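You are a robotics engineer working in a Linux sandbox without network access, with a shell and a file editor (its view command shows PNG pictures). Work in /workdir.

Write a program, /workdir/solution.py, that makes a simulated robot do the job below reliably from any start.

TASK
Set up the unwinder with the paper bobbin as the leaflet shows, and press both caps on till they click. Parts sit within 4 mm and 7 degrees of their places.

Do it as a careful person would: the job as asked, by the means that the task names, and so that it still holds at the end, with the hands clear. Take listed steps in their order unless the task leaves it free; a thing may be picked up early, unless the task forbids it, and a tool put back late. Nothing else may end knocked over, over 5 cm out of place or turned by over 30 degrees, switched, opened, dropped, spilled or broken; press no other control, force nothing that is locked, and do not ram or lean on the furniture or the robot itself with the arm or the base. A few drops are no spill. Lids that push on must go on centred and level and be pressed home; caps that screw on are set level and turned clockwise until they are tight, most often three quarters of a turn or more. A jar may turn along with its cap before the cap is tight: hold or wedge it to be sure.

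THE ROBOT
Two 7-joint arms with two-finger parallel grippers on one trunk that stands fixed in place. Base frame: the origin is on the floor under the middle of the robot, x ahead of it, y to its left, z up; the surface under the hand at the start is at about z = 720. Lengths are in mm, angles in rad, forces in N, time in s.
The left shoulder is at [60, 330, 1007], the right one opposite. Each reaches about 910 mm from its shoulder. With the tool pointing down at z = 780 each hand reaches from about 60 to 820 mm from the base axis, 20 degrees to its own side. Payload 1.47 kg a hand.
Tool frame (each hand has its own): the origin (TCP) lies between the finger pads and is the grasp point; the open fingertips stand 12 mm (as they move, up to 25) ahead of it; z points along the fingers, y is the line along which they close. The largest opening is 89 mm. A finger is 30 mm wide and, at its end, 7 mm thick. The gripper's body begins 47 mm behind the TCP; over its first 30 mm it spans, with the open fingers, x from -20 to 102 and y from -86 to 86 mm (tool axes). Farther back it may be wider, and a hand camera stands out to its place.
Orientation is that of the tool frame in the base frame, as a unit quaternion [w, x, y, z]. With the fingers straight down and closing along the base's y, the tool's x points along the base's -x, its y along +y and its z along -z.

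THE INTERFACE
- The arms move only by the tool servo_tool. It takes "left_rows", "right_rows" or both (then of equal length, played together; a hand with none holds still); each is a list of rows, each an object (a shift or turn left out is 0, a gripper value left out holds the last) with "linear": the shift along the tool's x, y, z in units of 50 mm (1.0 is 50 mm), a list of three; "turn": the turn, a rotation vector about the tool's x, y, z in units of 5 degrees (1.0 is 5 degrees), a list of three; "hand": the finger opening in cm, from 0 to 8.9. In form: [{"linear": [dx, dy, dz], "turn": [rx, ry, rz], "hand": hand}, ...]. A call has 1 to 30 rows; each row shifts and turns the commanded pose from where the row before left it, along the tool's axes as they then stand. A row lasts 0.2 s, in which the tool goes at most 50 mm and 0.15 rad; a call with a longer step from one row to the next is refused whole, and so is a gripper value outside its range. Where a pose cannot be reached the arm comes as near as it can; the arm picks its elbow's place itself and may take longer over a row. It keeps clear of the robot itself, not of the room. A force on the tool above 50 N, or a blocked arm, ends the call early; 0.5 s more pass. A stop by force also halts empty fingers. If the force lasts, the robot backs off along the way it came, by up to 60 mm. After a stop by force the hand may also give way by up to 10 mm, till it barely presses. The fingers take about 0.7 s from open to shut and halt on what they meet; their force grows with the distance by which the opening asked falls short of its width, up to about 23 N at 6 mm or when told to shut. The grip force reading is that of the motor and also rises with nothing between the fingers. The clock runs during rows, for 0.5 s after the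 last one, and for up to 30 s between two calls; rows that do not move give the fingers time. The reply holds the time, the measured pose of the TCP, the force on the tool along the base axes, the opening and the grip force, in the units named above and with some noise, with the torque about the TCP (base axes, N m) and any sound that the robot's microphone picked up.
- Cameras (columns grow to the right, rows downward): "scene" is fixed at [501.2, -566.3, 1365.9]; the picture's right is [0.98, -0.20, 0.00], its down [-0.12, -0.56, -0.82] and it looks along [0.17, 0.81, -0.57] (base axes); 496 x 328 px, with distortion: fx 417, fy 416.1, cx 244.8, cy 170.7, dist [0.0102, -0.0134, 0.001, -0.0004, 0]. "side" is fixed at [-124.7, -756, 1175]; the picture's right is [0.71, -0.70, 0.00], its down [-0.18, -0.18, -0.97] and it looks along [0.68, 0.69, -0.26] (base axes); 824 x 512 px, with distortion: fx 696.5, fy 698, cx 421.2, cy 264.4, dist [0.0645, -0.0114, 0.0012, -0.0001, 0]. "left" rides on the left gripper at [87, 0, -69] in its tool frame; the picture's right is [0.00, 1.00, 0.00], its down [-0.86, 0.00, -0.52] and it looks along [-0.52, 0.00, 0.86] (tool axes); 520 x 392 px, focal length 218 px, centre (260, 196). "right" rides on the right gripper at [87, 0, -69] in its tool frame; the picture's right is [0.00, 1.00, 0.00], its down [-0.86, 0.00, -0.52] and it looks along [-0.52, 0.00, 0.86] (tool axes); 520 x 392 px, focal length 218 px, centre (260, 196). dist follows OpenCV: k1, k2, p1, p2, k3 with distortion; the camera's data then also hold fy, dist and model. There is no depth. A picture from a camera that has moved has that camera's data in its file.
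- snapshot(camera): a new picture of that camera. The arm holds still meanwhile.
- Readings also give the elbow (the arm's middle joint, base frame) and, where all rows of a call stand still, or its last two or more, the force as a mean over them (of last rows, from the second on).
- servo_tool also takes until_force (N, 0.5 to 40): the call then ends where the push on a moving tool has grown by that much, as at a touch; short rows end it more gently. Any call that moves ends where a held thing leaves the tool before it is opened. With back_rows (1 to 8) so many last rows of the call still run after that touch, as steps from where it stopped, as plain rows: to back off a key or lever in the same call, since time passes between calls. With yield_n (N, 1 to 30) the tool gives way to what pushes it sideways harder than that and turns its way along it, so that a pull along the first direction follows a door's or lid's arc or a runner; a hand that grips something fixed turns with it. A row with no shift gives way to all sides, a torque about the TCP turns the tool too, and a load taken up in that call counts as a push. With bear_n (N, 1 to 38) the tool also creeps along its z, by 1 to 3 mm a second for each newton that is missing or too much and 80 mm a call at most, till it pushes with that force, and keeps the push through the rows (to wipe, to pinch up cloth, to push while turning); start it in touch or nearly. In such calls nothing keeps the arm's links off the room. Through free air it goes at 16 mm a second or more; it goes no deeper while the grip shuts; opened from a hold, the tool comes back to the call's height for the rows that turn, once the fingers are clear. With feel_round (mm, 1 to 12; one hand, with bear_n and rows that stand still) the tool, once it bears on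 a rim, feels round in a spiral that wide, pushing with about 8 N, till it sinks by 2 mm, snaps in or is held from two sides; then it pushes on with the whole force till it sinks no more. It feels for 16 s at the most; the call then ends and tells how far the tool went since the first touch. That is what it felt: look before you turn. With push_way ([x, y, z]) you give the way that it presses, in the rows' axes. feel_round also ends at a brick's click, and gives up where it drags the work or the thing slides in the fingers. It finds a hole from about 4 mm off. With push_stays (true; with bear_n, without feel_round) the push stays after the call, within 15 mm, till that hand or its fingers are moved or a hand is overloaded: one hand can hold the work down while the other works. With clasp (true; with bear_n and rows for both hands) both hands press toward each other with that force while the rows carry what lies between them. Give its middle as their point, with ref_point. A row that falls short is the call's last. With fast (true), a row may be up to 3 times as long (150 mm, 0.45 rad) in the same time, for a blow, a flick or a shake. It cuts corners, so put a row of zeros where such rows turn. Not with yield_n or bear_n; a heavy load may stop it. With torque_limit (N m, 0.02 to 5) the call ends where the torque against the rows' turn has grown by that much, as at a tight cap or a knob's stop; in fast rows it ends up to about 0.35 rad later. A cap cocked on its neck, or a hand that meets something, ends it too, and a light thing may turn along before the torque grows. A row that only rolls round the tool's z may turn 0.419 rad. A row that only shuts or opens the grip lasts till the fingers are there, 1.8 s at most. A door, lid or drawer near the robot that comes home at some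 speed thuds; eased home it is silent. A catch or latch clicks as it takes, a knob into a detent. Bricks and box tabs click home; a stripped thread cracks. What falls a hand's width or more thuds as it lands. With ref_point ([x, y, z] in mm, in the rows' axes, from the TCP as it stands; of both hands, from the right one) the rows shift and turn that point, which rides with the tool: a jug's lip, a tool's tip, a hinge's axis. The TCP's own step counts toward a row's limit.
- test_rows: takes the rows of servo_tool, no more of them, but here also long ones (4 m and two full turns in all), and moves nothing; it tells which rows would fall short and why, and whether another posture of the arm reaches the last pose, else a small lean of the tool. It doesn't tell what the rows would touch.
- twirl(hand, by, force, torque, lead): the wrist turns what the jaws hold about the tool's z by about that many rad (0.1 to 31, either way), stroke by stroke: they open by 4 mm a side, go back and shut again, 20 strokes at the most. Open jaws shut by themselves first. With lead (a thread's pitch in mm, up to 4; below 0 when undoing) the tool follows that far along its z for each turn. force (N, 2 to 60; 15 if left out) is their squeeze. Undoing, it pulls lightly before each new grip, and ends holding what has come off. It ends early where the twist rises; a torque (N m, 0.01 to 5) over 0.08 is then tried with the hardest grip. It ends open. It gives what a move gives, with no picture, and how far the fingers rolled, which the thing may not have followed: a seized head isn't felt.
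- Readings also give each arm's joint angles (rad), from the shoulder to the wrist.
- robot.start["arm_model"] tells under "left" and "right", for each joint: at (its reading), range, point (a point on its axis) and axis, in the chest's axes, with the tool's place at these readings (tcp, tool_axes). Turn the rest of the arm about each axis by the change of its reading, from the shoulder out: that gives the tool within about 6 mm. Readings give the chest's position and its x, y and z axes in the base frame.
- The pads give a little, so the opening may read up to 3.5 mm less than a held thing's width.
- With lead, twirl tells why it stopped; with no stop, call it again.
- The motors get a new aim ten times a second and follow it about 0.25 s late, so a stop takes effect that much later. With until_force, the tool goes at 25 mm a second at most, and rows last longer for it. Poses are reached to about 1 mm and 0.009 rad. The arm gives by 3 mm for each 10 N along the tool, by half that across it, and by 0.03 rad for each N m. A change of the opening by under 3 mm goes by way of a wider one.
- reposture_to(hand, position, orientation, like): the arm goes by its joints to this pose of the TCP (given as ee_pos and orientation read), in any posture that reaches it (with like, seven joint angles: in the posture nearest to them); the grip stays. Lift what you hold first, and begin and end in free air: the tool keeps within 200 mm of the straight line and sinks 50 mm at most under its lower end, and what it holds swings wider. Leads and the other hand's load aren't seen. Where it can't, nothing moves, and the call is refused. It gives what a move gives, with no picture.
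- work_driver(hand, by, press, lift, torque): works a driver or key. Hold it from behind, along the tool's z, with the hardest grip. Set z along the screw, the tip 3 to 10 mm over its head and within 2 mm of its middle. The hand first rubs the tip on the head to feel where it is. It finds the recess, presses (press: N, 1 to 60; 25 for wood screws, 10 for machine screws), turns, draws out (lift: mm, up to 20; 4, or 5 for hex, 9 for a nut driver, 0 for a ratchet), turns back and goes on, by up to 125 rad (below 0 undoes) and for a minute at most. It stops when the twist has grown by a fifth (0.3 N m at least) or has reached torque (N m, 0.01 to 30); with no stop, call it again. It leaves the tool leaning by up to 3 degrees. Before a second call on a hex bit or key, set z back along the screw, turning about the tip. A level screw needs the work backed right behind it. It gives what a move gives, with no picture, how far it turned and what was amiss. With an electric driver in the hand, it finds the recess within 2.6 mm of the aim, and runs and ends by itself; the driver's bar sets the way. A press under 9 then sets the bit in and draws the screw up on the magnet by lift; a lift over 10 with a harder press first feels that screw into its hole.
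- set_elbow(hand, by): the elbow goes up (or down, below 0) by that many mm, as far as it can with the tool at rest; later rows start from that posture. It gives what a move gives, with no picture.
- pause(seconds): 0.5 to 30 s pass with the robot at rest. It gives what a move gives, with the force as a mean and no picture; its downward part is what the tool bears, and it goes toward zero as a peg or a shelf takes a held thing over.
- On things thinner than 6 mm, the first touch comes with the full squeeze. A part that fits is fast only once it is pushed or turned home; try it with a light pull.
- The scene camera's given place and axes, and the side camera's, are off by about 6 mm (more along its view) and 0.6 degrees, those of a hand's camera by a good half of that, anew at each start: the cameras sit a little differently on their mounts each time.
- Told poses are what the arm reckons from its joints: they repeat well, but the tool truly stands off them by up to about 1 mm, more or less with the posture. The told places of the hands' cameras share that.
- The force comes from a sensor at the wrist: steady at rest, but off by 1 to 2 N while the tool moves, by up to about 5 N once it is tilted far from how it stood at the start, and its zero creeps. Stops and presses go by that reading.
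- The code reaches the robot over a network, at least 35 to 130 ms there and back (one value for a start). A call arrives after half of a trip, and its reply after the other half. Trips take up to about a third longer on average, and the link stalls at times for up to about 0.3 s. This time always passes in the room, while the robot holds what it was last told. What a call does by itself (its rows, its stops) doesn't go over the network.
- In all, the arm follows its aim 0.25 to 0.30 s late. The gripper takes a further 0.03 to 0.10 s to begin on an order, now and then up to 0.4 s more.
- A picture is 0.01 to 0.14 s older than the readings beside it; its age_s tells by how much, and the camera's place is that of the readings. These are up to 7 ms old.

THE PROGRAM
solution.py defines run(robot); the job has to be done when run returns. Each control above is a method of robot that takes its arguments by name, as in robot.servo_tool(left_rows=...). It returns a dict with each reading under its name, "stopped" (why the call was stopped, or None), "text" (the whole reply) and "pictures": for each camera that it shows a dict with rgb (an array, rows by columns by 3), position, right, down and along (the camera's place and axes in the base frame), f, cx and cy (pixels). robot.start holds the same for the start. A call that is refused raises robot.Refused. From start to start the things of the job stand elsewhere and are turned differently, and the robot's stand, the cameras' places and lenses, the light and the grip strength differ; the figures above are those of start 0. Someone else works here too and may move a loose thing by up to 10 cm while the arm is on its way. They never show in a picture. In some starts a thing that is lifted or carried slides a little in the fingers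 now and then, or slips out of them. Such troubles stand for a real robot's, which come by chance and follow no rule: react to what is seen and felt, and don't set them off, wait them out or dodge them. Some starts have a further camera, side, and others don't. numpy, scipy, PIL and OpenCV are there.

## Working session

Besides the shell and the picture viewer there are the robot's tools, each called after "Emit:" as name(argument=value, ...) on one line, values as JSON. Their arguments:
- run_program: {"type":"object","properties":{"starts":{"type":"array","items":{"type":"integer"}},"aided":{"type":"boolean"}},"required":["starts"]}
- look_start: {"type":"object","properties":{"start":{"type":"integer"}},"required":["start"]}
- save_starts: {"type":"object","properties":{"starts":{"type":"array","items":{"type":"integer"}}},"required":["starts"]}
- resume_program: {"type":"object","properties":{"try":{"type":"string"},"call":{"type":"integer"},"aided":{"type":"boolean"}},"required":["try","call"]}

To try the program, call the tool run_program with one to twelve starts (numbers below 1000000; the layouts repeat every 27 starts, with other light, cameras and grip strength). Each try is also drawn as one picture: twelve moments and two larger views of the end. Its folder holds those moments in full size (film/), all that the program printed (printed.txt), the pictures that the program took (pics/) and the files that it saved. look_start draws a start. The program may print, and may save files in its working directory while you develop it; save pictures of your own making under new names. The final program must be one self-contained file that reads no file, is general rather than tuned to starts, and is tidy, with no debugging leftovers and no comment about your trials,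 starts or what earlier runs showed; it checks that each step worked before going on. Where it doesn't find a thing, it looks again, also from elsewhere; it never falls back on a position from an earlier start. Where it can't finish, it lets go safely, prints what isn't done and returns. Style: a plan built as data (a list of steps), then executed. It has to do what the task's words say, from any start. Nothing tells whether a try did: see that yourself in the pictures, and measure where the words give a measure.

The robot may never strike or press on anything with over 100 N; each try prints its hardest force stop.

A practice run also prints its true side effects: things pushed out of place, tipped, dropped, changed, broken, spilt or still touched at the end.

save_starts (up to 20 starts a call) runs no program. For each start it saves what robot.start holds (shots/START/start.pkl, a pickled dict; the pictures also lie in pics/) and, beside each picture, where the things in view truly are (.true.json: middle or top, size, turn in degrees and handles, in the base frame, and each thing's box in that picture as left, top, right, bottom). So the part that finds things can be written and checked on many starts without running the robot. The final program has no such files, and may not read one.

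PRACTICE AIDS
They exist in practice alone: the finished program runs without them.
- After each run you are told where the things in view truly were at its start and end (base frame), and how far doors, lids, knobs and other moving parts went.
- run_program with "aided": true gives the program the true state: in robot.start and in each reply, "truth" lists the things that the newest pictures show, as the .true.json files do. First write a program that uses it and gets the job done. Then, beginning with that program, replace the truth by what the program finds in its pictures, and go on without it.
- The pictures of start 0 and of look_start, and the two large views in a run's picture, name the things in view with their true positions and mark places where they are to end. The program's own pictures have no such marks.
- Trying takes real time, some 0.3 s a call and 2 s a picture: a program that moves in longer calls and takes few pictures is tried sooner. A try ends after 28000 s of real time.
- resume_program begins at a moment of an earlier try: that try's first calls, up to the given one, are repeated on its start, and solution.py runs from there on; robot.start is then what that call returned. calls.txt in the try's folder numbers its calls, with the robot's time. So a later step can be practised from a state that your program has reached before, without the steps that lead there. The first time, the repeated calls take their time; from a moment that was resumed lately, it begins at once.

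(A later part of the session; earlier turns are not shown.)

```bash
cd /workdir && cat src/d_arm.py src/e_plan.py
```

```text
# ---------------------------------------------------------------- the arms

DOWN = turn(x=180)


def facing(tilt, yaw=0.0):
    """The tool's turn with the camera on the far side and the fingers tilted away from the robot."""
    return turn(z=yaw) @ turn(y=-tilt) @ DOWN


def looking(target, distance, tool_turn):
    """The tool's pose with which the camera looks at a point from that far."""
    return shift(*np.subtract(target, carry(tool_turn @ MOUNT, (0, 0, distance)))) @ tool_turn


def raised(pose, z):
    return shift(z=max(0.0, z - pose[2, 3])) @ pose


class Linkage:
    """An arm's joints, as the robot describes them."""

    def __init__(self, start, side):
        model = start["arm_model"][side]
        chest, tool = shift(*start["chest position"]), shift(*model["tcp"])
        chest[:3, :3] = Rotation.from_matrix(np.transpose(start["chest axes"])).as_matrix()
        tool[:3, :3] = Rotation.from_matrix(np.transpose(model["tool_axes"])).as_matrix()
        self.at, self.limits, self.tool = np.array(model["at"]), np.array(model["range"]), chest @ tool
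        self.points = carry(chest, model["point"])
        self.axes = np.array(model["axis"]) @ chest[:3, :3].T

    def forward(self, joints):
        """The tool's pose and how it changes with each joint."""
        pose, points, axes = np.eye(4), [], []
        for point, axis, angle in zip(self.points, self.axes, np.degrees(joints - self.at)):
            points.append(carry(pose, point))
            axes.append(pose[:3, :3] @ axis)
            pose = pose @ shift(*point) @ turn(*axis * angle) @ shift(*-point)
        tool = pose @ self.tool
        return tool, np.c_[np.cross(axes, tool[:3, 3] - points) / 300, axes].T

    def solve(self, pose):
        """Joint angles for a pose, with the elbow up, and the arm's play there: 0 if it is out of reach."""
        x, y, _ = pose[:3, 3] - self.points[0]
        joints = np.array([math.atan2(y, x) * self.axes[0, 2], 0.6, 0, 1.4, 0, 1.0, 0])
        low, high = self.limits.T
        for count in range(60):
            tool, slopes = self.forward(joints)
            miss = np.r_[(pose - tool)[:3, 3] / 300, tool[:3, :3] @ np.radians(turn_between(tool, pose))]
            undo = slopes.T @ np.linalg.inv(slopes @ slopes.T + (1e-4 + 0.02 * miss @ miss) * np.eye(6))
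            twist = joints * (0, 0, 0.5, 0, 0.25, 0, 0.1) * (count < 40)
            change = undo @ miss - (np.eye(7) - undo @ slopes) @ twist
            joints = np.clip(joints + change / max(1, np.abs(change).max() / 0.4), low, high)
            if np.abs(change).max() < 1e-3:
                break
        if np.linalg.norm(miss) > 0.005:
            return joints, 0.0
        stretch = np.linalg.svd(slopes, compute_uv=False)[-1]
        return joints, float(min(stretch / 0.2, (joints - low).min() / 0.4, (high - joints).min() / 0.4))


class Arm:
    """One arm with its gripper and camera. aim is the pose that it was last told to take."""

    def __init__(self, robot, side):
        self.robot, self.side = robot, side
        self.linkage = Linkage(robot.start, side)
        self.mount, self.table_colour = MOUNT, None
        self.stand = None       # the stand's pose as this arm finds it
        self.clicked = False
        self.read(robot.start)
        self.aim = self.pose

    def read(self, reply):
        w, x, y, z = reply[f"{self.side}_orientation"]
        self.pose = shift(*reply[f"{self.side}_ee_pos"])
        self.pose[:3, :3] = Rotation.from_quat([x, y, z, w]).as_matrix()
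        self.force = np.array(reply[f"{self.side}_ft_force"])
        self.width = reply[f"{self.side}_gripper_width"]
        self.joints = np.array(reply[f"{self.side}_joint angles"])
        self.stopped = reply["stopped"]
        self.clicked |= any(line.startswith("heard") and ("snap" in line or "click" in line)
                            for line in reply["text"].splitlines())
        log_reply(self, reply)  #dbg

    def line(self, poses, step):
        """Poses at most a step apart on straight lines from the aim through the given ones."""
        path = [self.aim]
        for goal in poses:
            start, spin = path[-1], turn_between(path[-1], goal)
            count = max(1, math.ceil(apart(start, goal) / step), math.ceil(np.linalg.norm(spin) / 7))
            path += [shift(*(goal - start)[:3, 3] * share) @ start @ turn(*spin * share)
                     for share in np.arange(1, count + 1) / count]
        return path[1:]

    def play(self, path, opening=None, **options):
        """Takes one row to each pose. Tells whether the arm got through without a stop."""
        for first in range(0, len(path), 30):
            poses = [self.aim] + path[first:first + 30]
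            rows = [{"linear": ((inverse(a) @ b)[:3, 3] / 50).tolist(), "turn": (turn_between(a, b) / 5).tolist()}
                    for a, b in zip(poses, poses[1:])]
            if opening is not None and first == 0:
                rows[0]["hand"] = min(opening, OPEN) / 10
            self.read(self.robot.servo_tool(**{f"{self.side}_rows": rows}, **options))
            self.aim = self.pose if self.stopped else poses[-1]
            if self.stopped:
                if "left the tool" in self.stopped:
                    raise Lost("it slipped out of the fingers")
                return False
        return True

    def move(self, *poses, step=35.0, within=4.0, opening=None):
        """Goes through free air on straight lines and comes to rest. Tells whether it got there."""
        goal = poses[-1]
        for way in (poses, [goal]):
            if not self.play(self.line(way, step) + [goal] * 2, opening):
                raise Trouble(f"the {self.side} arm was {self.stopped}")
            if max(apart(self.pose, goal), 1.5 * np.linalg.norm(turn_between(self.pose, goal))) < within:
                return True
            note('not arrived', self.pose[:3, 3] - goal[:3, 3], turn_between(self.pose, goal))  #dbg
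            self.aim = self.pose
        return False

    def overhead(self, pose, z):
        """The pose raised to that height, and drawn in toward the shoulder if it is out of reach there."""
        above = raised(pose, z)
        inward = np.r_[self.linkage.points[0, :2] - pose[:2, 3], 0]
        options = [shift(*inward * share) @ above for share in np.arange(0, 0.25, 0.025)]
        return next((option for option in options if self.linkage.solve(option)[1] > 0.5), above)

    def swing(self, pose):
        """Goes by the joints to a pose high in free air, and takes the elbow-up posture there."""
        x, y, z, w = Rotation.from_matrix(pose[:3, :3]).as_quat().tolist()
        try:
            self.read(self.robot.reposture_to(hand=self.side, position=pose[:3, 3].tolist(), orientation=[w, x, y, z],
                                              like=self.linkage.solve(pose)[0].tolist()))
        except self.robot.Refused as refusal:
            note('refused', refusal)  #dbg
            self.move(pose)
        self.aim = self.pose if self.stopped else pose
        if self.stopped:
            raise Trouble(f"the {self.side} arm was {self.stopped}")

    def feel(self, pose, force, step=1.0):
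        """Creeps toward a pose. Tells whether it met that much force on the way."""
        return not self.play(self.line([pose], step) + [pose], until_force=force)

    def rest(self):
        self.play([self.aim] * 3)

    def grip(self, opening):
        self.play([self.aim], opening)

    def retreat(self, distance):
        self.move(self.aim @ shift(z=-distance), step=15)

    def look(self):
        picture = self.robot.snapshot(camera=self.side)
        log_view(self, picture)  #dbg
        view = View(picture["pictures"][self.side], self.pose, self.width, self.mount, self.table_colour)
        self.table_colour = view.table_colour
        return view


# ---------------------------------------------------------------- the plan

SIDEWAYS = turn(z=-90) @ DOWN


@dataclass(frozen=True)
class FaceGrip:
    """The fingers on a part's two faces; their tips end that far from its axis."""
    clear: float

    def choices(self, part):
        """The tool's pose in the part's frame, the tilts with which it may pick so, and the width held."""
        yield shift(z=self.clear + fingertip(part.length)) @ DOWN, (25, 35, 15, 45, 5, 55), part.length


@dataclass(frozen=True)
class RimGrip:
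    """The fingers across a part's diameter, that far back from the face that goes on first."""
    inset: float

    def choices(self, part):
        for lean, tilt in ((0, 0), (5, 0), (10, 0), (0, 8), (5, 8), (15, 0), (0, 15), (10, 8), (20, 0), (25, 0), (15, 10)):
            dip = 32 * math.sin(math.radians(lean))
            depth = min(7.0, part.radius - 5 - dip - (part.radius + 11) * math.sin(math.radians(tilt)))
            if depth + dip * min(part.length / 64, 0.5) >= 2.5:
                yield finger_corner(part.length / 2 - self.inset, -depth, lean, 2 * part.radius), (tilt,), 2 * part.radius


def finger_corner(y, z, lean, width):
    """The tool's pose astride the y axis, leaning along it, with the fingertips' leading corners at (y, z)."""
    return shift(0, y, z) @ turn(x=lean) @ SIDEWAYS @ shift(16, 0, -fingertip(width))


@dataclass(frozen=True)
class Step:
    """Puts a part on a shaft. seat is the y, in the stand's frame, where its leading face belongs."""
    part: Part
    shaft: Shaft
    seat: float
    grip: object
    side: str               # the arm of choice
    short: float = 0.0      # the fingers must let go that far before the seat, and push it home
    clicks: bool = False

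    def place(self, face):
        """The part's pose in the stand's frame with its leading face at that y."""
        return shift(self.shaft.x, face - self.part.length / 2, self.shaft.z)


PLAN = [
    Step(DISC, AXLE, 0.0, FaceGrip(15.5), "left"),
    Step(FLANGE, AXLE, -9.0, FaceGrip(28.0), "left"),
    Step(HUB, AXLE, -18.0, RimGrip(8.0), "right"),
    Step(BOBBIN, AXLE, -18.0, FaceGrip(23.0), "right", short=17.0),
    Step(FLANGE, AXLE, -63.0, FaceGrip(52.0), "left"),
    Step(AXLE_CAP, AXLE, -74.2, RimGrip(3.0), "right", clicks=True),
    Step(ROLLER, PIN, -9.4, RimGrip(15.0), "left"),
    Step(PIN_CAP, PIN, -72.2, RimGrip(2.0), "right", clicks=True),
]
BEFORE_TIP = 7.0
HOVER = 70.0
LOOKOUTS = {"left": 240, "right": -270}     # the y, in the stand's frame, of the bench on either side


@dataclass
class Way:
    """How one arm picks a part and puts it on."""
    arm: Arm
    grip: np.ndarray        # the tool's pose in the part's frame
    width: float
    tilt: float             # the tool's turn about the part's axis at the pick
    roll: float             # and on the shaft

    @property
    def on_faces(self):
        return abs(self.grip[1, 1]) > 0.9

    @property
    def opening(self):
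        return self.width + (20 if self.on_faces else 12)

    def tool(self, place):
        return place @ turn(y=-self.tilt) @ self.grip


class Bench:
    """What is known to stand on the bench, and the planning round it."""

    def __init__(self, stand, wall):
        self.stand, self.wall = stand, wall
        self.mounted = []       # steps that are done
        self.loose = []         # (part, pose)

    def fixed(self):
        return ([(solid, self.stand) for solid in STAND]
                + [(step.part.solid, self.stand @ step.place(step.seat)) for step in self.mounted])

    def lying(self, but=()):
        return [(part.solid, pose) for part, pose in self.loose if all(pose is not other for other in but)]

    def forget(self, place):
        self.loose = [entry for entry in self.loose if entry[1] is not place]

    def may_lie(self, part, pose):
        return gap([part.solid], pose, self.fixed()) > -3

    def room(self, tool, opening, obstacles):
        """How far the hand keeps from the obstacles, the table and the wall."""
        solids = fingers(opening) + PALM + CAMERA
        points = carry(tool, np.concatenate([solid.points for solid in solids]))
        wrist = carry(tool, (0, 0, -250))
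        return min(gap(solids, tool, obstacles), points[:, 2].min() - TABLE,
                   self.wall - 15 - max(points[:, 1].max(), wrist[1] + 80))

    def pick_play(self, way, place):
        """The arm's play at a pick; 0 if the hand has no room there."""
        tool, obstacles = way.tool(place), self.fixed() + self.lying([place])
        hover = tool @ shift(z=-HOVER)
        if any(self.room(pose, way.opening, obstacles) < 4 for pose in (tool, tool @ shift(z=-35), hover,
                                                                        shift(z=40) @ tool, shift(z=80) @ tool)):
            return 0.0
        return min(way.arm.linkage.solve(pose)[1] for pose in (tool, hover))

    def put_play(self, way, step, obstacles):
        """The arm's play along the shaft; 0 if the hand or the part has no room there."""
        first, last = (self.stand @ step.place(face) for face in (step.shaft.tip - BEFORE_TIP, step.seat - step.short))
        hold = turn(y=-way.roll) @ way.grip
        tools = [first @ hold, last @ hold, last @ hold @ shift(z=-30)]
        if (gap([step.part.solid], first, obstacles) < 5
                or any(self.room(tool, way.width + 6, obstacles) < 5 for tool in tools)
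                or any(self.room(tool, way.width + 6, self.fixed()) < 1 for tool in tools)):
            return 0.0
        return min(way.arm.linkage.solve(tool)[1] for tool in tools[:2])

    def way(self, arms, step, place, ignoring=()):
        """The first way that leaves the arm good play, else the one with the most; None if there is none."""
        ways = []
        for arm in sorted(arms, key=lambda arm: arm.side != step.side):
            for grip, tilts, width in step.grip.choices(step.part):
                picks = [Way(arm, grip, width, tilt, 0) for tilt in tilts]
                play, way = choose(picks, lambda way: self.pick_play(way, place))
                if play > 0:
                    puts = [replace(way, roll=roll) for roll in (25, 35, 15, 45, 55, 65, 75)]
                    later, way = choose(puts, lambda way: self.put_play(way, step, self.lying([place, *ignoring])))
                    ways.append((min(play, later), way))
                    if ways[-1][0] >= 1:
                        return way
        play, way = max(ways, key=lambda entry: entry[0], default=(0, None))
        return way if play > 0.3 else None


def choose(options, play):
    """The first option with a play of 1 or more, else the one with the most, and that play."""
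    best = (0.0, None)
    for option in options:
        best = max(best, (play(option), option), key=lambda entry: entry[0])
        if best[0] >= 1:
            break
    return best
```

```bash
cd /workdir && cat src/f_job.py; cat build.py dev/dbg.py dev/lg
```

```text
# ---------------------------------------------------------------- the job

CARRY = 915.0       # the underside of a carried part clears everything on the bench
CLEAR = 980.0       # and so does the empty hand with its tool point at this height
FAIR = 0.2          # the least fit that counts as a sighting


class Job:
    def __init__(self, robot):
        self.left, self.right = self.arms = [Arm(robot, "left"), Arm(robot, "right")]
        self.bench = None
        self.busy = None
        self.held = None        # the part's pose in the tool's frame, while it is held

    # ------------------------------------------------------------ getting about

    def park(self, arm):
        y = self.bench.stand[1, 3] + 250 if arm is self.left else -330
        self.travel(arm, shift(400, y, 1060) @ facing(15), OPEN)

    def use(self, arm):
        """Sends the other arm out of the way."""
        if self.busy not in (None, arm):
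            self.park(self.busy)
        self.busy = arm

    def travel(self, arm, pose, opening):
        """Takes the empty hand up, across and down to a pose."""
        if arm.pose[2, 3] < CLEAR - 5:
            arm.move(arm.overhead(arm.aim, CLEAR))
        arm.swing(arm.overhead(pose, CLEAR))
        arm.move(pose, opening=opening)

    # ------------------------------------------------------------ finding things

    def find_stand(self):
        for arm in self.arms:
            y = arm.aim[1, 3]
            if abs(y) > 375:
                arm.move(shift(y=math.copysign(330, y) - y) @ arm.aim)
        self.park(self.right)
        self.use(self.left)
        for y in (200, 50, 300):
            self.travel(self.left, shift(550, y, 1060) @ facing(28), OPEN)
            overview = self.left.look()
            place = stand_guess(overview)
            if place is not None and self.measure_stand(self.left, standing(*place)):
                overview.mount = self.left.mount
                self.bench = Bench(self.left.stand, wall_beside(overview, self.left.stand))
                note('wall', self.bench.wall - self.bench.stand[1, 3])  #dbg
                self.use(self.right)
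                if any(self.measure_stand(self.right, self.bench.stand, extra) for extra in (0, 30)):
                    return
        raise Trouble("the stand was not found")

    def measure_stand(self, arm, rough, extra=0):
        """Fixes where the stand is for this arm, and how its camera is mounted."""
        target, views = carry(rough, (-25, -45, 80)), []
        turned = 0 if arm is self.left else 25
        poses = [raised(looking(target, distance + extra, facing(tilt, yaw + turned)), 890)
                 for tilt, yaw, distance in ((30, 0, 230), (60, 10, 215), (40, 50, 215), (20, 15, 205))]
        self.travel(arm, poses[0], OPEN)
        for pose in poses:
            arm.move(arm.overhead(pose, 0))
            views.append(arm.look())
        place, mount, share = calibrate(views, place_of(rough))
        note('stand', arm.side, place, (inverse(MOUNT) @ mount)[:3, 3], share)  #dbg
        if share > 0.7:
            arm.stand, arm.mount = standing(*place), mount
        return share > 0.7

    def look_down(self, y):
        """A view of the bench round that y of the stand's frame."""
        arm = self.left if y > -50 else self.right
        self.use(arm)
        self.travel(arm, looking(carry(self.bench.stand, (-80, y, 0)), 360, facing(28)), OPEN)
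        return arm.look()

    def survey(self, y, parts, anywhere=False):
        """Notes where the parts lie round that y: on their trays, or anywhere and turned any way."""
        view = self.look_down(y)
        tiles = [carry(self.bench.stand, (x, y + dy, 0))[:2] for x in range(-190, 190, 40) for dy in range(-220, 240, 40)]
        levels, widest = ((TRAY, TABLE), 90) if anywhere else ((TRAY,), 45)
        for part in dict.fromkeys(parts):
            found = locate(view, part, levels, tiles, widest, self.bench.fixed())
            note('  cand', part.name, *[(place, round(quality, 2)) for place, quality in found[:3]])  #dbg
            found = [(part, standing(*place)) for place, quality in found
                     if quality > FAIR and self.bench.may_lie(part, standing(*place))]
            if found:
                self.bench.loose = [entry for entry in self.bench.loose if entry[0] is not part]
                self.bench.loose += found[:parts.count(part)]

    def whereabouts(self, step):
        """Where a part for this step was last seen. If there is none, the bench is searched."""
        parts = [later.part for later in PLAN if later not in self.bench.mounted]
        home = LOOKOUTS[step.side]
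        for y in (home, home + 70 * np.sign(home), -30, -home, -480, None):
            places = [pose for part, pose in self.bench.loose if part is step.part]
            if places:
                return min(places, key=lambda pose: pose[1, 3])
            if y is not None:
                self.survey(y, [part for part in parts if part is step.part], anywhere=True)
        raise GiveUp(f"the {step.part.name} was not found")

    def inspect(self, way, part, place):
        """Measures a lying part from two sides, ending above it. Gives its pose; None if it is not there."""
        arm, hover = way.arm, way.tool(place) @ shift(z=-HOVER)
        others = self.bench.fixed() + self.bench.lying([place])
        asides = [looking(place[:3, 3], 230, turn(*way_round) @ shift(*-hover[:3, 3]) @ hover)
                  for way_round in ((20, 0, 0), (0, -22, 0), (-20, 0, 0))]
        aside = next((pose for pose in asides if arm.linkage.solve(pose)[1] > 0.5
                      and self.bench.room(pose, way.opening, others) > 20), shift(z=60) @ hover)
        self.travel(arm, aside, way.opening)
        views = [arm.look()]
        arm.move(hover)
        views.append(arm.look())
        start = place_of(place)
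        tiles = [start[:2] + (x, y) for x in (-20, 20) for y in (-20, 20)]
        starts = [start] + [found for found, _ in locate(views[1], part, [start[2] - part.radius], tiles, 90, others)[:1]]
        found, quality = max((settle(views, part, guess, others, 4.0) for guess in starts), key=lambda entry: entry[1])
        note('  free', found, quality)  #dbg
        for level in (TRAY, TABLE):
            if abs(found[2] - part.radius - level) < 3:
                found, quality = settle(views, part, (*found[:2], level + part.radius, found[3]), others)
        found[3] = start[3] + (found[3] - start[3] + 90) % 180 - 90
        note('hover', part.name, arm.side, way.tilt, way.roll, found, found - start, quality, 'true', true_miss(part, standing(*found)))  #dbg
        return standing(*found) if quality > FAIR else None

    # ------------------------------------------------------------ handling a part

    def pick(self, step, plan):
        """Takes the step's part up in the way that plan(place) gives for it."""
        part, bench = step.part, self.bench
        for _ in range(6):
            place = self.whereabouts(step)
            way = plan(place)
            self.use(way.arm)
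            seen = self.inspect(way, part, place)
            bench.forget(place)
            if seen is not None:
                if apart(seen, place) < 8 and np.linalg.norm(turn_between(seen, place)) < 15:
                    break
                bench.loose.append((part, seen))
        else:
            raise Trouble("it was not where it had been seen")
        arm, tool = way.arm, way.tool(seen)
        arm.move(tool @ shift(z=-45), within=1.5)
        if arm.feel(tool, 5, 3) and apart(arm.pose, tool) > 2:
            arm.retreat(50)
            raise Trouble("the fingers met something on their way to it")
        arm.rest()
        self.held = inverse(arm.pose) @ seen @ turn(y=-way.tilt)
        arm.grip(0)
        if not -4 < arm.width - way.width < 2:
            note('bad width', arm.width)  #dbg
            raise Lost("the fingers did not close on it")
        arm.move(shift(z=15) @ arm.aim, step=5)
        arm.move(shift(z=55) @ arm.aim, self.carrying(arm, part, arm.aim), step=18)
        return way

    def carrying(self, arm, part, tool):
        """The pose above a tool pose at which the held part clears the bench."""
        return arm.overhead(tool, tool[2, 3] + CARRY + part.radius - (tool @ self.held)[2, 3])

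    def measure_held(self, way, part):
        """Finds out how the part sits in the fingers now."""
        arm = way.arm
        if not -4 < arm.width - way.width < 2:
            raise Lost("it slipped out of the fingers")
        view = arm.look()
        if way.on_faces:
            spread = (3, 0.5, 3, 1, 0.01, 1)
            slides = [(x, 0, z, 0, 0, 0) for x in range(-18, 19, 6) for z in range(-15, 6, 5)]
        else:
            spread = (0.4, 3, 3, 4, 0.01, 1)
            slides = [(0, y, z, tip, 0, 0) for y in (-5, 0, 5) for z in (-6, -3, 0) for tip in (-20, -10, 0, 10, 20)]
        expected = arm.pose @ self.held
        seen, quality = refit(view, part, expected, spread, [np.zeros(6), *slides], self.bench.fixed())
        slide = max(apart(seen, expected), np.linalg.norm(turn_between(seen, expected)) / 2)
        note('in hand', (inverse(expected) @ seen)[:3, 3], turn_between(expected, seen), quality, 'true', true_miss(part, expected))  #dbg
        if quality > FAIR and slide > 2:
            self.held = inverse(arm.pose) @ seen

    def on_shaft(self, step, way, face):
        """The tool's pose that has the held part on the shaft's line, with its leading face at that y."""
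        return way.arm.stand @ step.place(face) @ turn(y=-way.roll) @ inverse(self.held)

    def face(self, step, arm):
        """The y of the held part's leading face."""
        return carry(inverse(arm.stand) @ arm.pose @ self.held, (0, step.part.length / 2, 0))[1]

    def offer(self, step, way):
        """Carries the part to just before the tip of its shaft."""
        arm, part, before = way.arm, step.part, step.shaft.tip - BEFORE_TIP
        self.measure_held(way, part)
        goal = self.on_shaft(step, way, before)
        arm.move(self.carrying(arm, part, goal), shift(z=25) @ goal, step=25)
        if arm.feel(goal, 6, 5):
            raise Trouble("something is in the way before the shaft")
        arm.rest()
        self.measure_held(way, part)

    def enter(self, step, way):
        """Gets the end of the shaft into the bore, feeling round if it does not go in at once."""
        arm = way.arm
        mouth = step.seat - HUB.length if step.part is BOBBIN else step.shaft.tip
        around = [(radius * math.sin(angle), 0, radius * math.cos(angle)) for radius, count in ((0, 1), (3, 6), (5.5, 10))
                  for angle in np.arange(count) * 2 * math.pi / count]
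        for offset in around:
            aside = shift(*arm.stand[:3, :3] @ offset)
            arm.move(aside @ self.on_shaft(step, way, mouth - 5), step=5, within=1.0)
            for force in (5, 9):
                self.push(arm, mouth + 7 - self.face(step, arm), force, 1.5)
                note('enter', np.array(offset), force, self.face(step, arm) - mouth, arm.force)  #dbg
                if self.face(step, arm) > mouth + 3.5:
                    return
            arm.move(self.along(arm, mouth - 5 - self.face(step, arm)), step=5)
        raise Trouble("it does not go on to the shaft")

    def along(self, arm, distance):
        return shift(*arm.stand[:3, 1] * distance) @ arm.aim

    def push(self, arm, distance, force, pace):
        return arm.feel(self.along(arm, distance), force, pace)

    def slide(self, step, way):
        """Slides the part up to its seat, or as near to it as the fingers may go."""
        arm, goal = way.arm, step.seat - step.short
        for force in (6, 9, 12, 15):
            self.push(arm, goal - self.face(step, arm) + (0 if step.short else 6), force, 2.5)
            note('slide', step.part.name, force, self.face(step, arm) - goal, arm.force)  #dbg
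            if self.face(step, arm) > goal - 2:
                return
        raise Trouble("it sticks on the shaft")

    def snap_on(self, step, way):
        """Presses a cap till it clicks."""
        arm = way.arm
        for force in (8, 14, 20, 28):
            if not arm.clicked:
                self.push(arm, step.seat - self.face(step, arm) + force, force, 1.5)
                note('snap', step.part.name, force, self.face(step, arm) - step.seat, arm.force, arm.clicked)  #dbg
        if not arm.clicked:
            raise Trouble("it does not click")

    def let_go(self, way):
        way.arm.grip(way.width + 6)
        self.held = None
        way.arm.retreat(60)

    def push_home(self, step, arm, roll, face):
        """Pushes a part that hangs on its shaft to the seat, with a finger on either side of the bore."""
        def tool(y):
            return arm.stand @ step.place(y) @ turn(y=-roll) @ finger_corner(-step.part.length / 2, -2, 20, 44)

        start = tool(face - 10)
        self.travel(arm, shift(z=60) @ start, 44)
        arm.move(start, step=15)
        arm.feel(tool(step.seat + 10), 8, 2)
        note('push', (inverse(tool(step.seat)) @ arm.pose)[:3, 3])  #dbg
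        arm.move(start, shift(z=70) @ start, step=15)

    def shortfall(self, step, view, arm):
        """How far before its seat a part is seen on its shaft; None if it is not seen there."""
        others = [(solid, pose) for solid, pose in self.bench.fixed() if apart(pose, self.bench.stand @ step.place(step.seat)) > 1]
        seated = arm.stand @ step.place(step.seat)
        seen, quality = refit(view, step.part, seated, (0.5, 5, 0.5, 2, 0.01, 2),
                              [(0, -y, 0, 0, 0, 0) for y in range(0, 25, 3)], others)
        note('seated', step.part.name, (inverse(seated) @ seen)[:3, 3], turn_between(seated, seen), quality)  #dbg
        return -(inverse(seated) @ seen)[1, 3] if quality > FAIR else None

    def put_down(self, way, part, view):
        """Stands the held part on a bare spot of the table."""
        arm, bench = way.arm, self.bench
        spots = [bench.stand @ shift(x, y, part.radius) for y in range(-260, -520, -30) for x in (-60, -100, -20, -140, 30)]
        spot = next((spot for spot in spots if is_bare(view, spot, part.radius + 30) and bench.pick_play(way, spot) > 0.7), None)
        if spot is None:
            raise GiveUp(f"there is no room to put the {part.name} down")
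        tool = spot @ turn(y=-way.tilt) @ inverse(self.held)
        arm.move(self.carrying(arm, part, tool), shift(z=25) @ tool, step=25)
        arm.feel(shift(z=-5) @ tool, 3, 1.5)
        self.let_go(way)
        bench.loose.append((part, spot))

    def make_room(self, step, place):
        """Sets aside a loose part that is in the way of this step."""
        for part, pose in self.bench.loose:
            if pose is not place and self.bench.way(self.arms, step, place, [pose]):
                view = self.look_down(-330)
                other = next(later for later in PLAN if later.part is part)
                self.put_down(self.pick(other, lambda lying: self.way(other, lying)), part, view)
                return True
        return False

    def way(self, step, place):
        way = self.bench.way(self.arms, step, place)
        if way is None and self.make_room(step, place):
            way = self.bench.way(self.arms, step, place)
        if way is None:
            raise GiveUp(f"the {step.part.name} lies where no hand can take it")
        return way

    def mount(self, step):
        way = self.pick(step, lambda place: self.way(step, place))
        arm = way.arm
        arm.clicked = False
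        self.offer(step, way)
        self.enter(step, way)
        (self.snap_on if step.clicks else self.slide)(step, way)
        self.let_go(way)
        if step.short:
            self.push_home(step, arm, way.roll, step.seat - step.short)
        self.shortfall(step, arm.look(), arm)

    def run(self):
        self.find_stand()
        for side in ("right", "left"):
            self.survey(LOOKOUTS[side], [step.part for step in PLAN if step.side == side])
        for step in PLAN:
            for attempt in range(5):
                try:
                    self.mount(step)
                    break
                except Trouble as trouble:
                    print(f"{step.part.name}: {trouble}")
                    note('TROUBLE', trouble)  #dbg
                    if self.held is not None and not isinstance(trouble, Lost):
                        raise GiveUp("stuck")
                    self.held = None
                    self.busy.grip(max(30, self.busy.width + 20))
                    self.busy.retreat(40)
            else:
                raise GiveUp("too many tries")
            self.bench.mounted.append(step)
        self.park(self.busy)


def run(robot):
    try:
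        Job(robot).run()
    except (Trouble, GiveUp) as trouble:
        print(trouble)
import glob,sys
final='final' in sys.argv
parts=[open(f).read() for f in sorted(glob.glob('/workdir/src/*.py'))]
if not final: parts.insert(1,'\n'+open('/workdir/dev/dbg.py').read())
s=''.join(parts)
if final: s=''.join(l for l in s.splitlines(True) if not l.rstrip().endswith('#dbg'))
compile(s,'solution.py','exec'); open('/workdir/solution.py','w').write(s); print(len(s.splitlines()),'lines')
import pickle, time
np.set_printoptions(precision=1, suppress=True, linewidth=200)
_LOG = {'n': 0, 'f': None, 't': 0, 'truth': None}
def note(*a):
    if _LOG['f'] is None: _LOG['f'] = open('log.txt', 'w')
    print('%6.1f' % _LOG['t'], *[round(float(x), 2) if isinstance(x, (float, np.floating)) else x for x in a], file=_LOG['f'], flush=True)
def log_reply(arm, reply):
    _LOG['t'] = reply['time_s']
    extra = [l for l in reply['text'].split('\n') if not l.startswith(('left', 'right', 'chest', 'time_s', 'stops so far', 'stopped', 'truth'))]
    note('   .', arm.side[0], arm.pose[:3, 3], 'F', arm.force, 'w', arm.width, 'j', arm.joints, ('FELT ' + reply['stopped'][-42:] if 'as was asked' in reply['stopped'] else reply['stopped']) if reply['stopped'] else '', ' | '.join(extra)[:200])
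def log_view(arm, reply):
    _LOG['n'] += 1
    p = reply['pictures'][arm.side]
    _LOG['truth'] = reply.get('truth')
    pickle.dump({'pic': {k: p[k] for k in ('rgb', 'f', 'cx', 'cy')}, 'tool': arm.pose, 'width': arm.width, 'mount': arm.mount, 'stand': arm.stand,
                 'side': arm.side, 'truth': reply.get('truth'), 'tc': arm.table_colour}, open('v%03d.pkl' % _LOG['n'], 'wb'))
    note('   view', _LOG['n'])
def true_place(part, near):
    t = _LOG['truth'] or []
    t = t['things'] if isinstance(t, dict) else t
    c = [np.array(x['centre']) for x in t if x['name'] == part.name]
    return min(c, key=lambda p: np.linalg.norm(p - near)) if c else np.full(3, np.nan)
def true_miss(part, pose):
    return carry(inverse(pose), true_place(part, pose[:3, 3]))
#!/bin/bash
# lg run [from to]: summary, or all lines in a time span
f=$(ls -d /workdir/runs/$1* | head -1)/log.txt
if [ -z "$2" ]; then grep -v '   view' $f | awk '!/^ *[0-9.]+    \. / || /sound|click|heard|passed its limit|left the tool|short/' | sed 's/ j \[[^]]*\]//; s/array//g' | cut -c1-${W:-200}
else awk -v a=$2 -v b=$3 '$1>=a && $1<=b' $f | sed 's/ j \[[^]]*\]//; s/array//g; s/stopped in row/row/; s/: the force on the tool changed by as much.*line, a/ FELT/' | cut -c1-${W:-170}; fi
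```

```bash
cd /workdir && ls runs | tail -20; W=170 dev/lg 012_start0
```

```text
007_start9
008_start9
009_start1
010_start1
011_start14
011_start2
011_start25
011_start4
012_start0
012_start11
012_start13
012_start17
012_start2
012_start21
012_start23
012_start24
012_start3
012_start5
012_start7
012_start8
  21.2 stand left [705.  156.8 720.4   0.1] [ 0.4 -1.5  3.5] 0.95
  21.2 wall 480.0
  40.9 stand right [705.3 156.8 721.2   0. ] [-0.6 -5.  -5.6] 0.95
  46.7   cand wooden hub (([584.2,  -2.5, 745.8,  15.4]), 0.54) (([655.2, -88.4, 745.7,  14.6]), 0.16)
  46.7   cand paper bobbin (([712.7,  15.9, 777.9,  11.4]), 0.91) (([718.9, -68.1, 778. ,  11.4]), 0.12) (([620.5, -88.4, 777.9,  11.7]), 0.1)
  46.7   cand axle cap (([654.5, -73.3, 742.8,  14.7]), 0.78) (([494.7, 108.4, 742.8,  30.3]), 0.25) (([490.5, -10.1, 742.8, -46.7]), 0.2)
  46.7   cand pin cap (([589.9, -85.8, 738.3,   9.5]), 0.82) (([693.1,  64.4, 738.3, -52.4]), 0.11)
  54.5   cand brake disc (([685. , 424.9, 751.7, -28.8]), 0.75) (([495.8, 306.8, 751.7, -49.5]), 0.1)
  54.5   cand side flange (([750.7, 348.5, 787.7, -28.7]), 0.66) (([784.3, 409.5, 787.7, -28.7]), 0.61) (([739.4, 426.9, 787.7, -12.5]), 0.1)
  54.5   cand guide roller (([636.6, 451.3, 739.9, -28.8]), 0.87) (([649.6, 475.2, 739.9, -28.6]), 0.31) (([613.4, 425.4, 739.9, -46. ]), 0.09)
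  60.9   free [685.6 424.  752.6 -29.1] 0.61
  60.9 hover brake disc left 25 25 [685.6 424.1 751.8 -29. ] [ 0.6 -0.8  0.1 -0.1] 0.58 true [0.4 0.1 0.2]
  73.9 in hand [ 0.2 -0.   0.1] [-0.   0.  -0.1] 0.85 true [ 0.1  0.2 -0.9]
  82.5 in hand [ 0.3 -0.   0.2] [-0.2 -0.  -0.1] 0.84 true [ 0.3 -0.4 -0.9]
  86.9 enter [0. 0. 0.] 5 7.51 [-0.3 -0.1 -0.3]
  95.2 slide brake disc 6 -0.55 [ 1.5 -5.6 -1.2]
  98.9 seated brake disc [ 0.1 -0.7 -0. ] [ 0.1 -0.  -0.3] 0.71
 105.8   free [751.9 347.4 787.5 -28.8] 0.64
 105.8 hover side flange left 25 25 [751.9 347.4 787.7 -28.9] [ 1.2 -1.1 -0.  -0.2] 0.65 true [ 0.3 -0.3 -0.7]
 118.9 in hand [-0.4  0.   0.2] [-0.2  0.   0.2] 0.85 true [-0.1  0.6 -0.6]
 127.4 in hand [-0.4  0.1  0.2] [-0.1  0.   0.2] 0.9 true [-0.7 -0.2 -0.9]
 132.1 enter [0. 0. 0.] 5 6.56 [-0.3 -0.3 -0.7]
 139.8 slide side flange 6 -1.03 [ 2.7 -6.  -1.5]
 143.1 seated side flange [-0.  -1.7 -0.2] [-0.2 -0.  -2.3] 0.86
 157.6   free [712.4  15.5 777.8  11.5] 0.59
 157.6 hover paper bobbin right 25 25 [712.4  15.5 777.9  11.5] [-0.3 -0.4 -0.   0.1] 0.59 true [-0.5 -0.4 -0.9]
 190.2   free [584.5  -6.1 746.2  12.5] 0.66
 190.2 hover wooden hub right 0 35 [584.3  -5.9 745.8  12.1] [ 0.1 -3.4  0.  -3.3] 0.67 true [-0.3 -0.1  0.2]
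 203.2 in hand [ 0.2  1.4 -7.5] [-3.3  0.   0.1] 0.92 true [ 0.  -0.2 -7.2]
 210.2 in hand [ 0.1 -0.4  0.4] [-0.4  0.  -0. ] 0.89 true [-0.1 -1.5 -0.5]
 214.7 enter [0. 0. 0.] 5 6.6 [ 0.5 -0.3 -0.7]
 220.7 slide wooden hub 6 0.42 [ 3.1  0.1 -5.9]
 224.0 seated wooden hub [-0.8 -0.1 -0.3] [-0.5 -0.  -0.2] 0.87
 233.2   free [ 633.9 -193.3  770.8    0.4] 0.91
 233.2 hover paper bobbin right 25 25 [ 633.8 -193.2  770.4    0.4] [-11.6   0.   -0.1   0.4] 0.88 true [-0.8 -0.7 -0.4]
 240.6   free [ 633.9 -193.3  771.     0.4] 0.86
 240.6 hover paper bobbin right 15 25 [ 633.7 -193.2  770.4    0.5] [-0.1  0.   0.   0.1] 0.85 true [-0.7 -0.8 -0.4]
 254.6    . r [ 621.8 -193.5 1010.7] F [ 0.5 -0.4 -0.4] w 0.0 stopped in row 13 (right hand): the held thing left the tool; the commanded pose is now the measured one hea
 254.6 TROUBLE it slipped out of the fingers
 260.0   cand paper bobbin (([722. , -67.2, 770.2,  11.2]), 0.19) (([618.7, -88.4, 770.2,  11.8]), 0.19) (([593.2, -40.8, 778. ,  97.5]), 0.17)
 266.7   cand paper bobbin (([656.1, -42.8, 777.9, -79.5]), 0.24) (([613.3, -51.6, 777.9, -80.8]), 0.23) (([716.7, -70.1, 778. ,  11.8]), 0.23)
 275.2   free [655.1 -46.  776.7 -78. ] 0.06
 275.2 hover paper bobbin right 5 25 [655.2 -46.9 777.9 -78.2] [-0.8 -4.  -0.   1.4] 0.06 true [212.1 -66.1 -35.9]
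 281.0   cand paper bobbin (([618.9, -88. , 770.2,  11.9]), 0.16) (([718.9, -67.7, 778. ,  11.4]), 0.15) (([591.2, -37.4, 770.2,  95.9]), 0.14)
 286.0   cand paper bobbin (([611. , -47.1, 770.2, -79.5]), 0.26) (([716.2, -69.1, 777.9,  10.8]), 0.21)
 294.7   free [611.  -49.8 772.1 -78.7] 0.04
 294.7 hover paper bobbin right 25 25 [610.8 -50.3 770.1 -78.5] [-0.2 -3.1 -0.   1. ] 0.03 true [218.  -20.7 -28.1]
 300.7   cand paper bobbin (([722.3, -67.4, 770.2,  11.3]), 0.14) (([618.7, -88.4, 770.2,  11.8]), 0.14) (([ 650.6, -247.3,  770.1,  -62.9]), 0.12)
 306.4   cand paper bobbin (([656.3, -42.7, 777.9, -80.4]), 0.26) (([613.9, -51. , 778. , -82.9]), 0.25) (([716.8, -70.6, 778. ,  11.8]), 0.21)
 314.8   free [653.8 -42.5 776.  -75.8] 0.04
 314.8 hover paper bobbin right 5 25 [654.2 -43.9 777.9 -75.7] [-2.2 -1.3 -0.   4.7] 0.03 true [212.1 -74.9 -35.9]
 320.6   cand paper bobbin (([618.9, -88.7, 770.2,  11.8]), 0.19) (([593.5, -41.2, 777.9,  97.7]), 0.19) (([722.4, -67.5, 770.1,  10.9]), 0.18)
 325.8   cand paper bobbin (([656. , -38.1, 770.2, -79.8]), 0.25) (([716.4, -70.3, 777.9,  11.6]), 0.24) (([591.7, -51.8, 770.2,  92.9]), 0.23)
 334.6   free [653.7 -36.6 768.5 -77.5] 0.06
 334.6 hover paper bobbin right 5 25 [653.6 -37.3 770.1 -77.2] [-2.4  0.7 -0.   2.6] 0.05 true [220.6 -70.3 -28.1]
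 340.5   cand paper bobbin (([618.9, -88.6, 770.2,  11.9]), 0.17) (([722.4, -67.4, 770.1,  11.2]), 0.16) (([593.3, -40.7, 777.9,  96.4]), 0.14)
 345.5   cand paper bobbin (([588.7, -52.1, 770.2, -80.7]), 0.31) (([716.6, -70.3, 778. ,  11.9]), 0.19) (([648. , -43.9, 777.9, -70.5]), 0.19)
 354.3   free [586.6 -52.9 778.4 -79.1] 0.02
 354.3 hover paper bobbin right 25 25 [586.6 -52.9 778.  -79.1] [-2.1 -0.8  7.8  1.6] 0.02 true [220.2   6.1 -36. ]
 360.4   cand paper bobbin (([722.3, -67.3, 770.2,  11. ]), 0.19) (([618.9, -88.3, 770.2,  12. ]), 0.15) (([590.2, -38.9, 770.1, -76.5]), 0.14)
 367.1   cand paper bobbin (([588.4, -52. , 770.2, -80.7]), 0.29) (([646.8, -43.6, 778. , -70.9]), 0.2) (([716.3, -70.1, 778. ,  11.8]), 0.19)
 376.2   free [586.6 -53.6 777.4 -78.4] 0.02
 376.2 hover paper bobbin right 25 25 [586.7 -53.5 777.9 -78.2] [-1.7 -1.5  7.8  2.5] 0.02 true [219.6   2.5 -35.9]
 376.2 TROUBLE it was not where it had been seen
 384.8   cand paper bobbin (([722.4, -67.6, 770.1,  11.2]), 0.19) (([591.3, -37.4, 770.2,  95.2]), 0.18) (([618.9, -88.5, 770.2,  11.8]), 0.17)
 390.0   cand paper bobbin (([611.4, -47.4, 770.2, -80. ]), 0.22) (([716.7, -70.4, 778. ,  11.6]), 0.18)
 399.0   free [611.1 -45.2 768.7 -79.5] 0.02
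 399.0 hover paper bobbin right 15 25 [611.1 -45.4 770.1 -79.5] [-0.3  2.  -0.   0.5] 0.02 true [223.  -18.  -28.1]
 404.9   cand paper bobbin (([722.5, -67.5, 770.1,  11.2]), 0.24) (([593.4, -41. , 777.9, -81.8]), 0.21) (([619.1, -88.8, 770.2,  11.7]), 0.19)
 413.2   free [723.5 -67.  768.8  11.5] 0.03
 413.2 hover paper bobbin right 25 25 [723.5 -67.3 770.1  10.5] [ 1.   0.2 -0.  -0.6] 0.02 true [-124.7 -181.   -28.1]
 418.2   cand paper bobbin (([719.1, -68.4, 778. ,  11.1]), 0.2) (([593.4, -40.6, 777.9,  96.8]), 0.2) (([618.7, -88.6, 770.2,  11.9]), 0.19)
 423.5   cand paper bobbin (([629.9, -36.5, 770.1,   9.9]), 0.27) (([716.7, -70.3, 778. ,  11.7]), 0.25) (([593.3, -54.1, 778. , -86. ]), 0.24)
 431.5   free [619.7 -62.2 770.7  11.4] 0.06
 431.5 hover paper bobbin right 25 25 [619.6 -62.4 770.2  11.3] [-10.3 -25.8   0.    1.4] 0.07 true [ -26.3 -204.5  -28.2]
 436.5   cand paper bobbin (([722.4, -67.4, 770.2,  10.9]), 0.22) (([593.4, -40.3, 777.9,  96.5]), 0.21) (([618.8, -88.5, 770.2,  11.8]), 0.18)
 444.6   free [730.1 -58.  768.8  11.4] 0.03
 444.6 hover paper bobbin right 25 25 [729.7 -57.9 770.1  11.1] [ 7.4  9.5 -0.   0.2] 0.03 true [-134.5 -187.7  -28.1]
 449.4   cand paper bobbin (([591.1, -37.2, 770.2,  95.7]), 0.18) (([618.9, -88.1, 770.2,  11.7]), 0.17) (([722.4, -67. , 770.2,  11.1]), 0.17)
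 454.5   cand paper bobbin (([590.9, -56.2, 777.9, -79.8]), 0.26) (([630.3, -36.6, 770.1,  11.8]), 0.25) (([717.1, -70.4, 778. ,  11.8]), 0.24)
 463.0   free [588.8 -54.6 777.6 -78.3] 0.04
 463.0 hover paper bobbin right 25 25 [587.5 -55.  778.  -80.5] [-3.5  1.3  0.  -0.8] 0.03 true [217.8  10.9 -36. ]
 468.9   cand paper bobbin (([722.1, -67.5, 770.2,  11.4]), 0.18) (([593.2, -40.8, 778. ,  97.4]), 0.17) (([618.7, -88.6, 770.2,  11.7]), 0.16)
 473.8   cand paper bobbin (([588.6, -52. , 770.2, -80.3]), 0.3) (([640.9, -41.3, 770.1, -81.2]), 0.19) (([716.6, -71. , 778. ,  12. ]), 0.18)
 482.4   free [586.6 -53.7 776.5 -78.8] 0.02
 482.4 hover paper bobbin right 25 25 [586.7 -53.3 778.  -78.6] [-1.9 -1.3  7.8  1.7] 0.03 true [219.9   4.1 -36. ]
 482.4 TROUBLE it was not where it had been seen
 490.8   cand paper bobbin (([618.9, -88.7, 770.2,  11.8]), 0.15) (([722.2, -67.4, 770.1,  11.3]), 0.15) (([591. , -37.1, 770.1,  95.6]), 0.14)
 495.7   cand paper bobbin (([588.8, -51.9, 770.2, -80.5]), 0.29) (([646.9, -43.8, 778. , -71.9]), 0.22) (([716.7, -70. , 778. ,  11.8]), 0.18)
 504.2   free [587.3 -53.8 775.9 -78.2] 0.03
 504.2 hover paper bobbin right 25 25 [586.9 -53.4 778.  -78.1] [-2.  -1.5  7.8  2.4] 0.03 true [219.7   1.9 -36. ]
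 510.1   cand paper bobbin (([722.6, -67. , 770.1,  11. ]), 0.19) (([618.9, -88.3, 770.2,  11.8]), 0.18) (([593.4, -40.4, 778. ,  97.2]), 0.16)
 515.0   cand paper bobbin (([656.2, -42.6, 777.9, -79.5]), 0.28) (([716.7, -69.9, 778. ,  11.3]), 0.26) (([591.8, -51.6, 770.2, -87.1]), 0.25)
 523.2   free [655.  -45.8 776.5 -76.5] 0.06
 523.2 hover paper bobbin right 5 25 [655.3 -47.  777.9 -77. ] [-0.9 -4.4 -0.   2.5] 0.05 true [210.6 -70.4 -35.9]
 528.9   cand paper bobbin (([722.3, -67.1, 770.1,  11.2]), 0.18) (([593.3, -40.8, 777.9,  97.4]), 0.18) (([618.8, -88.4, 770.2,  12. ]), 0.16)
 533.7   cand paper bobbin (([588.6, -52. , 770.2, -80.5]), 0.29) (([641. , -46.1, 777.9, -78.9]), 0.19) (([716.5, -70. , 778. ,  12. ]), 0.16)
 542.6   free [587.1 -54.1 775.4 -78. ] 0.04
 542.6 hover paper bobbin right 25 25 [586.6 -53.5 778.  -78. ] [-2.  -1.5  7.8  2.4] 0.03 true [219.6   1.9 -36. ]
 548.5   cand paper bobbin (([591.2, -37.6, 770.1, -84.1]), 0.18) (([719. , -68.4, 778. ,  11.3]), 0.18) (([618.9, -89. , 770.2,  11.6]), 0.17)
 553.5   cand paper bobbin (([647.7, -43.6, 778. , -70.4]), 0.23) (([716.7, -70.9, 778. ,  11.8]), 0.23) (([590.7, -56.3, 777.9, -79.3]), 0.22)
 561.6   free [647.3 -42.6 773.3 -68.9] 0.03
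 561.6 hover paper bobbin right 15 25 [647.3 -42.6 773.3 -68.9] [-0.4  0.9 -4.6  1.5] 0.03 true [205.5 -93.4 -31.3]
 567.3   cand paper bobbin (([722.5, -67.2, 770.2,  11.1]), 0.29) (([593.3, -40.3, 777.9,  96.8]), 0.23) (([644.5, -36.7, 778. , -77.5]), 0.07)
 575.5   free [723.5 -66.5 766.7  10.6] 0.03
 575.5 hover paper bobbin right 25 25 [723.5 -66.5 766.7  10.6] [ 0.9  0.7 -3.5 -0.5] 0.03 true [-125.1 -181.6  -24.7]
 580.5   cand paper bobbin (([619. , -88.8, 770.2,  11.9]), 0.15) (([ 639.9, -255.2,  778. ,   19.4]), 0.14) (([722.5, -67.4, 770.2,  11. ]), 0.11)
 586.1   cand paper bobbin (([611.4, -47.4, 770.2, -79.5]), 0.25) (([716.9, -70.4, 778. ,  11.4]), 0.22)
 594.8   free [610.3 -46.9 768.8 -78.6] 0.04
 594.8 hover paper bobbin right 25 25 [610.1 -47.3 770.1 -78.3] [-1.3  0.1 -0.   1.2] 0.04 true [221.  -21.3 -28.1]
 594.8 TROUBLE it was not where it had been seen
 603.3   cand paper bobbin (([722.4, -67.3, 770.2,  11. ]), 0.19) (([591.4, -37. , 770.1,  95.2]), 0.18) (([618.9, -88.3, 770.2,  11.8]), 0.17)
 608.5   cand paper bobbin (([611.5, -47. , 770.2, -79.1]), 0.24) (([716.6, -69.8, 778. ,  11.9]), 0.19)
 617.2   free [610.8 -47.  770.2 -79. ] 0.03
 617.2 hover paper bobbin right 25 25 [610.9 -47.  770.1 -79. ] [-0.7  0.  -0.   0.1] 0.03 true [221.4 -19.5 -28.1]
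 623.1   cand paper bobbin (([722.3, -67.1, 770.1,  11. ]), 0.23) (([591.3, -37.6, 770.2,  95.4]), 0.2) (([618.8, -88.3, 770.2,  11.7]), 0.19)
 631.1   free [723.6 -67.  768.2  11.6] 0.03
 631.1 hover paper bobbin right 25 25 [724.7 -67.2 770.2  11.7] [ 2.4 -0.2  0.   0.7] 0.02 true [-129.6 -178.1  -28.2]
 636.2   cand paper bobbin (([722.2, -67.5, 770.1,  11.2]), 0.18) (([593.3, -41. , 778. ,  98.1]), 0.15) (([618.8, -88.5, 770.2,  12. ]), 0.15)
 641.5   cand paper bobbin (([611.5, -47.2, 770.2, -79.8]), 0.25) (([716.7, -69.8, 778. ,  11.7]), 0.19) (([686.4, -31.6, 770.2, -79. ]), 0.11)
 650.3   free [611.3 -47.8 766.4 -78.5] 0.02
 650.3 hover paper bobbin right 15 25 [611.3 -47.8 766.4 -78.5] [-0.1 -0.6 -3.8  1.3] 0.02 true [220.3 -21.8 -24.4]
 656.2   cand paper bobbin (([722.3, -67.4, 770.2,  11.2]), 0.19) (([618.7, -88.6, 770.2,  11.8]), 0.18) (([593.2, -40.6, 778. , -82.8]), 0.17)
 663.5   cand paper bobbin (([611.3, -47.2, 770.2, -79.4]), 0.25) (([716.8, -70. , 777.9,  11.1]), 0.19) (([685.6, -31.7, 770.2, -77.7]), 0.11)
 672.7   free [611.3 -49.5 771.7 -78.7] 0.04
 672.7 hover paper bobbin right 25 25 [611.2 -49.9 770.2 -78.3] [-0.1 -2.7  0.   1.1] 0.04 true [218.2 -21.9 -28.2]
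 678.7   cand paper bobbin (([722.2, -67.3, 770.1,  10.9]), 0.18) (([593. , -40.1, 777.9,  96.9]), 0.17) (([618.4, -88.3, 770.2,  11.9]), 0.17)
 684.5   cand paper bobbin (([630.2, -36.6, 770.1,   9.5]), 0.31) (([716.9, -70.2, 778. ,  11.5]), 0.3) (([593.1, -53.9, 778. , -85.5]), 0.26)
 692.5   free [619.6 -63.  769.   10.9] 0.09
 692.5 hover paper bobbin right 25 25 [619.7 -62.5 770.2  11.6] [-10.5 -26.    0.    2.1] 0.08 true [ -27.4 -204.1  -28.2]
 697.5   cand paper bobbin (([722.5, -67.1, 770.1,  11.1]), 0.17) (([618.9, -88.3, 770.2,  11.8]), 0.16) (([591.5, -37.3, 770.2,  94.9]), 0.15)
 703.0   cand paper bobbin (([611.3, -47.2, 770.2, -80.2]), 0.26) (([716.3, -70.2, 778. ,  11.6]), 0.2) (([654.3, -38.5, 770.1, -83. ]), 0.17)
 712.7   free [611.5 -47.2 766.6 -78. ] 0.02
 712.7 hover paper bobbin right 15 25 [611.5 -47.2 766.6 -78. ] [ 0.2  0.  -3.5  2.2] 0.02 true [220.7 -24.1 -24.6]
 712.7 TROUBLE it was not where it had been seen
```

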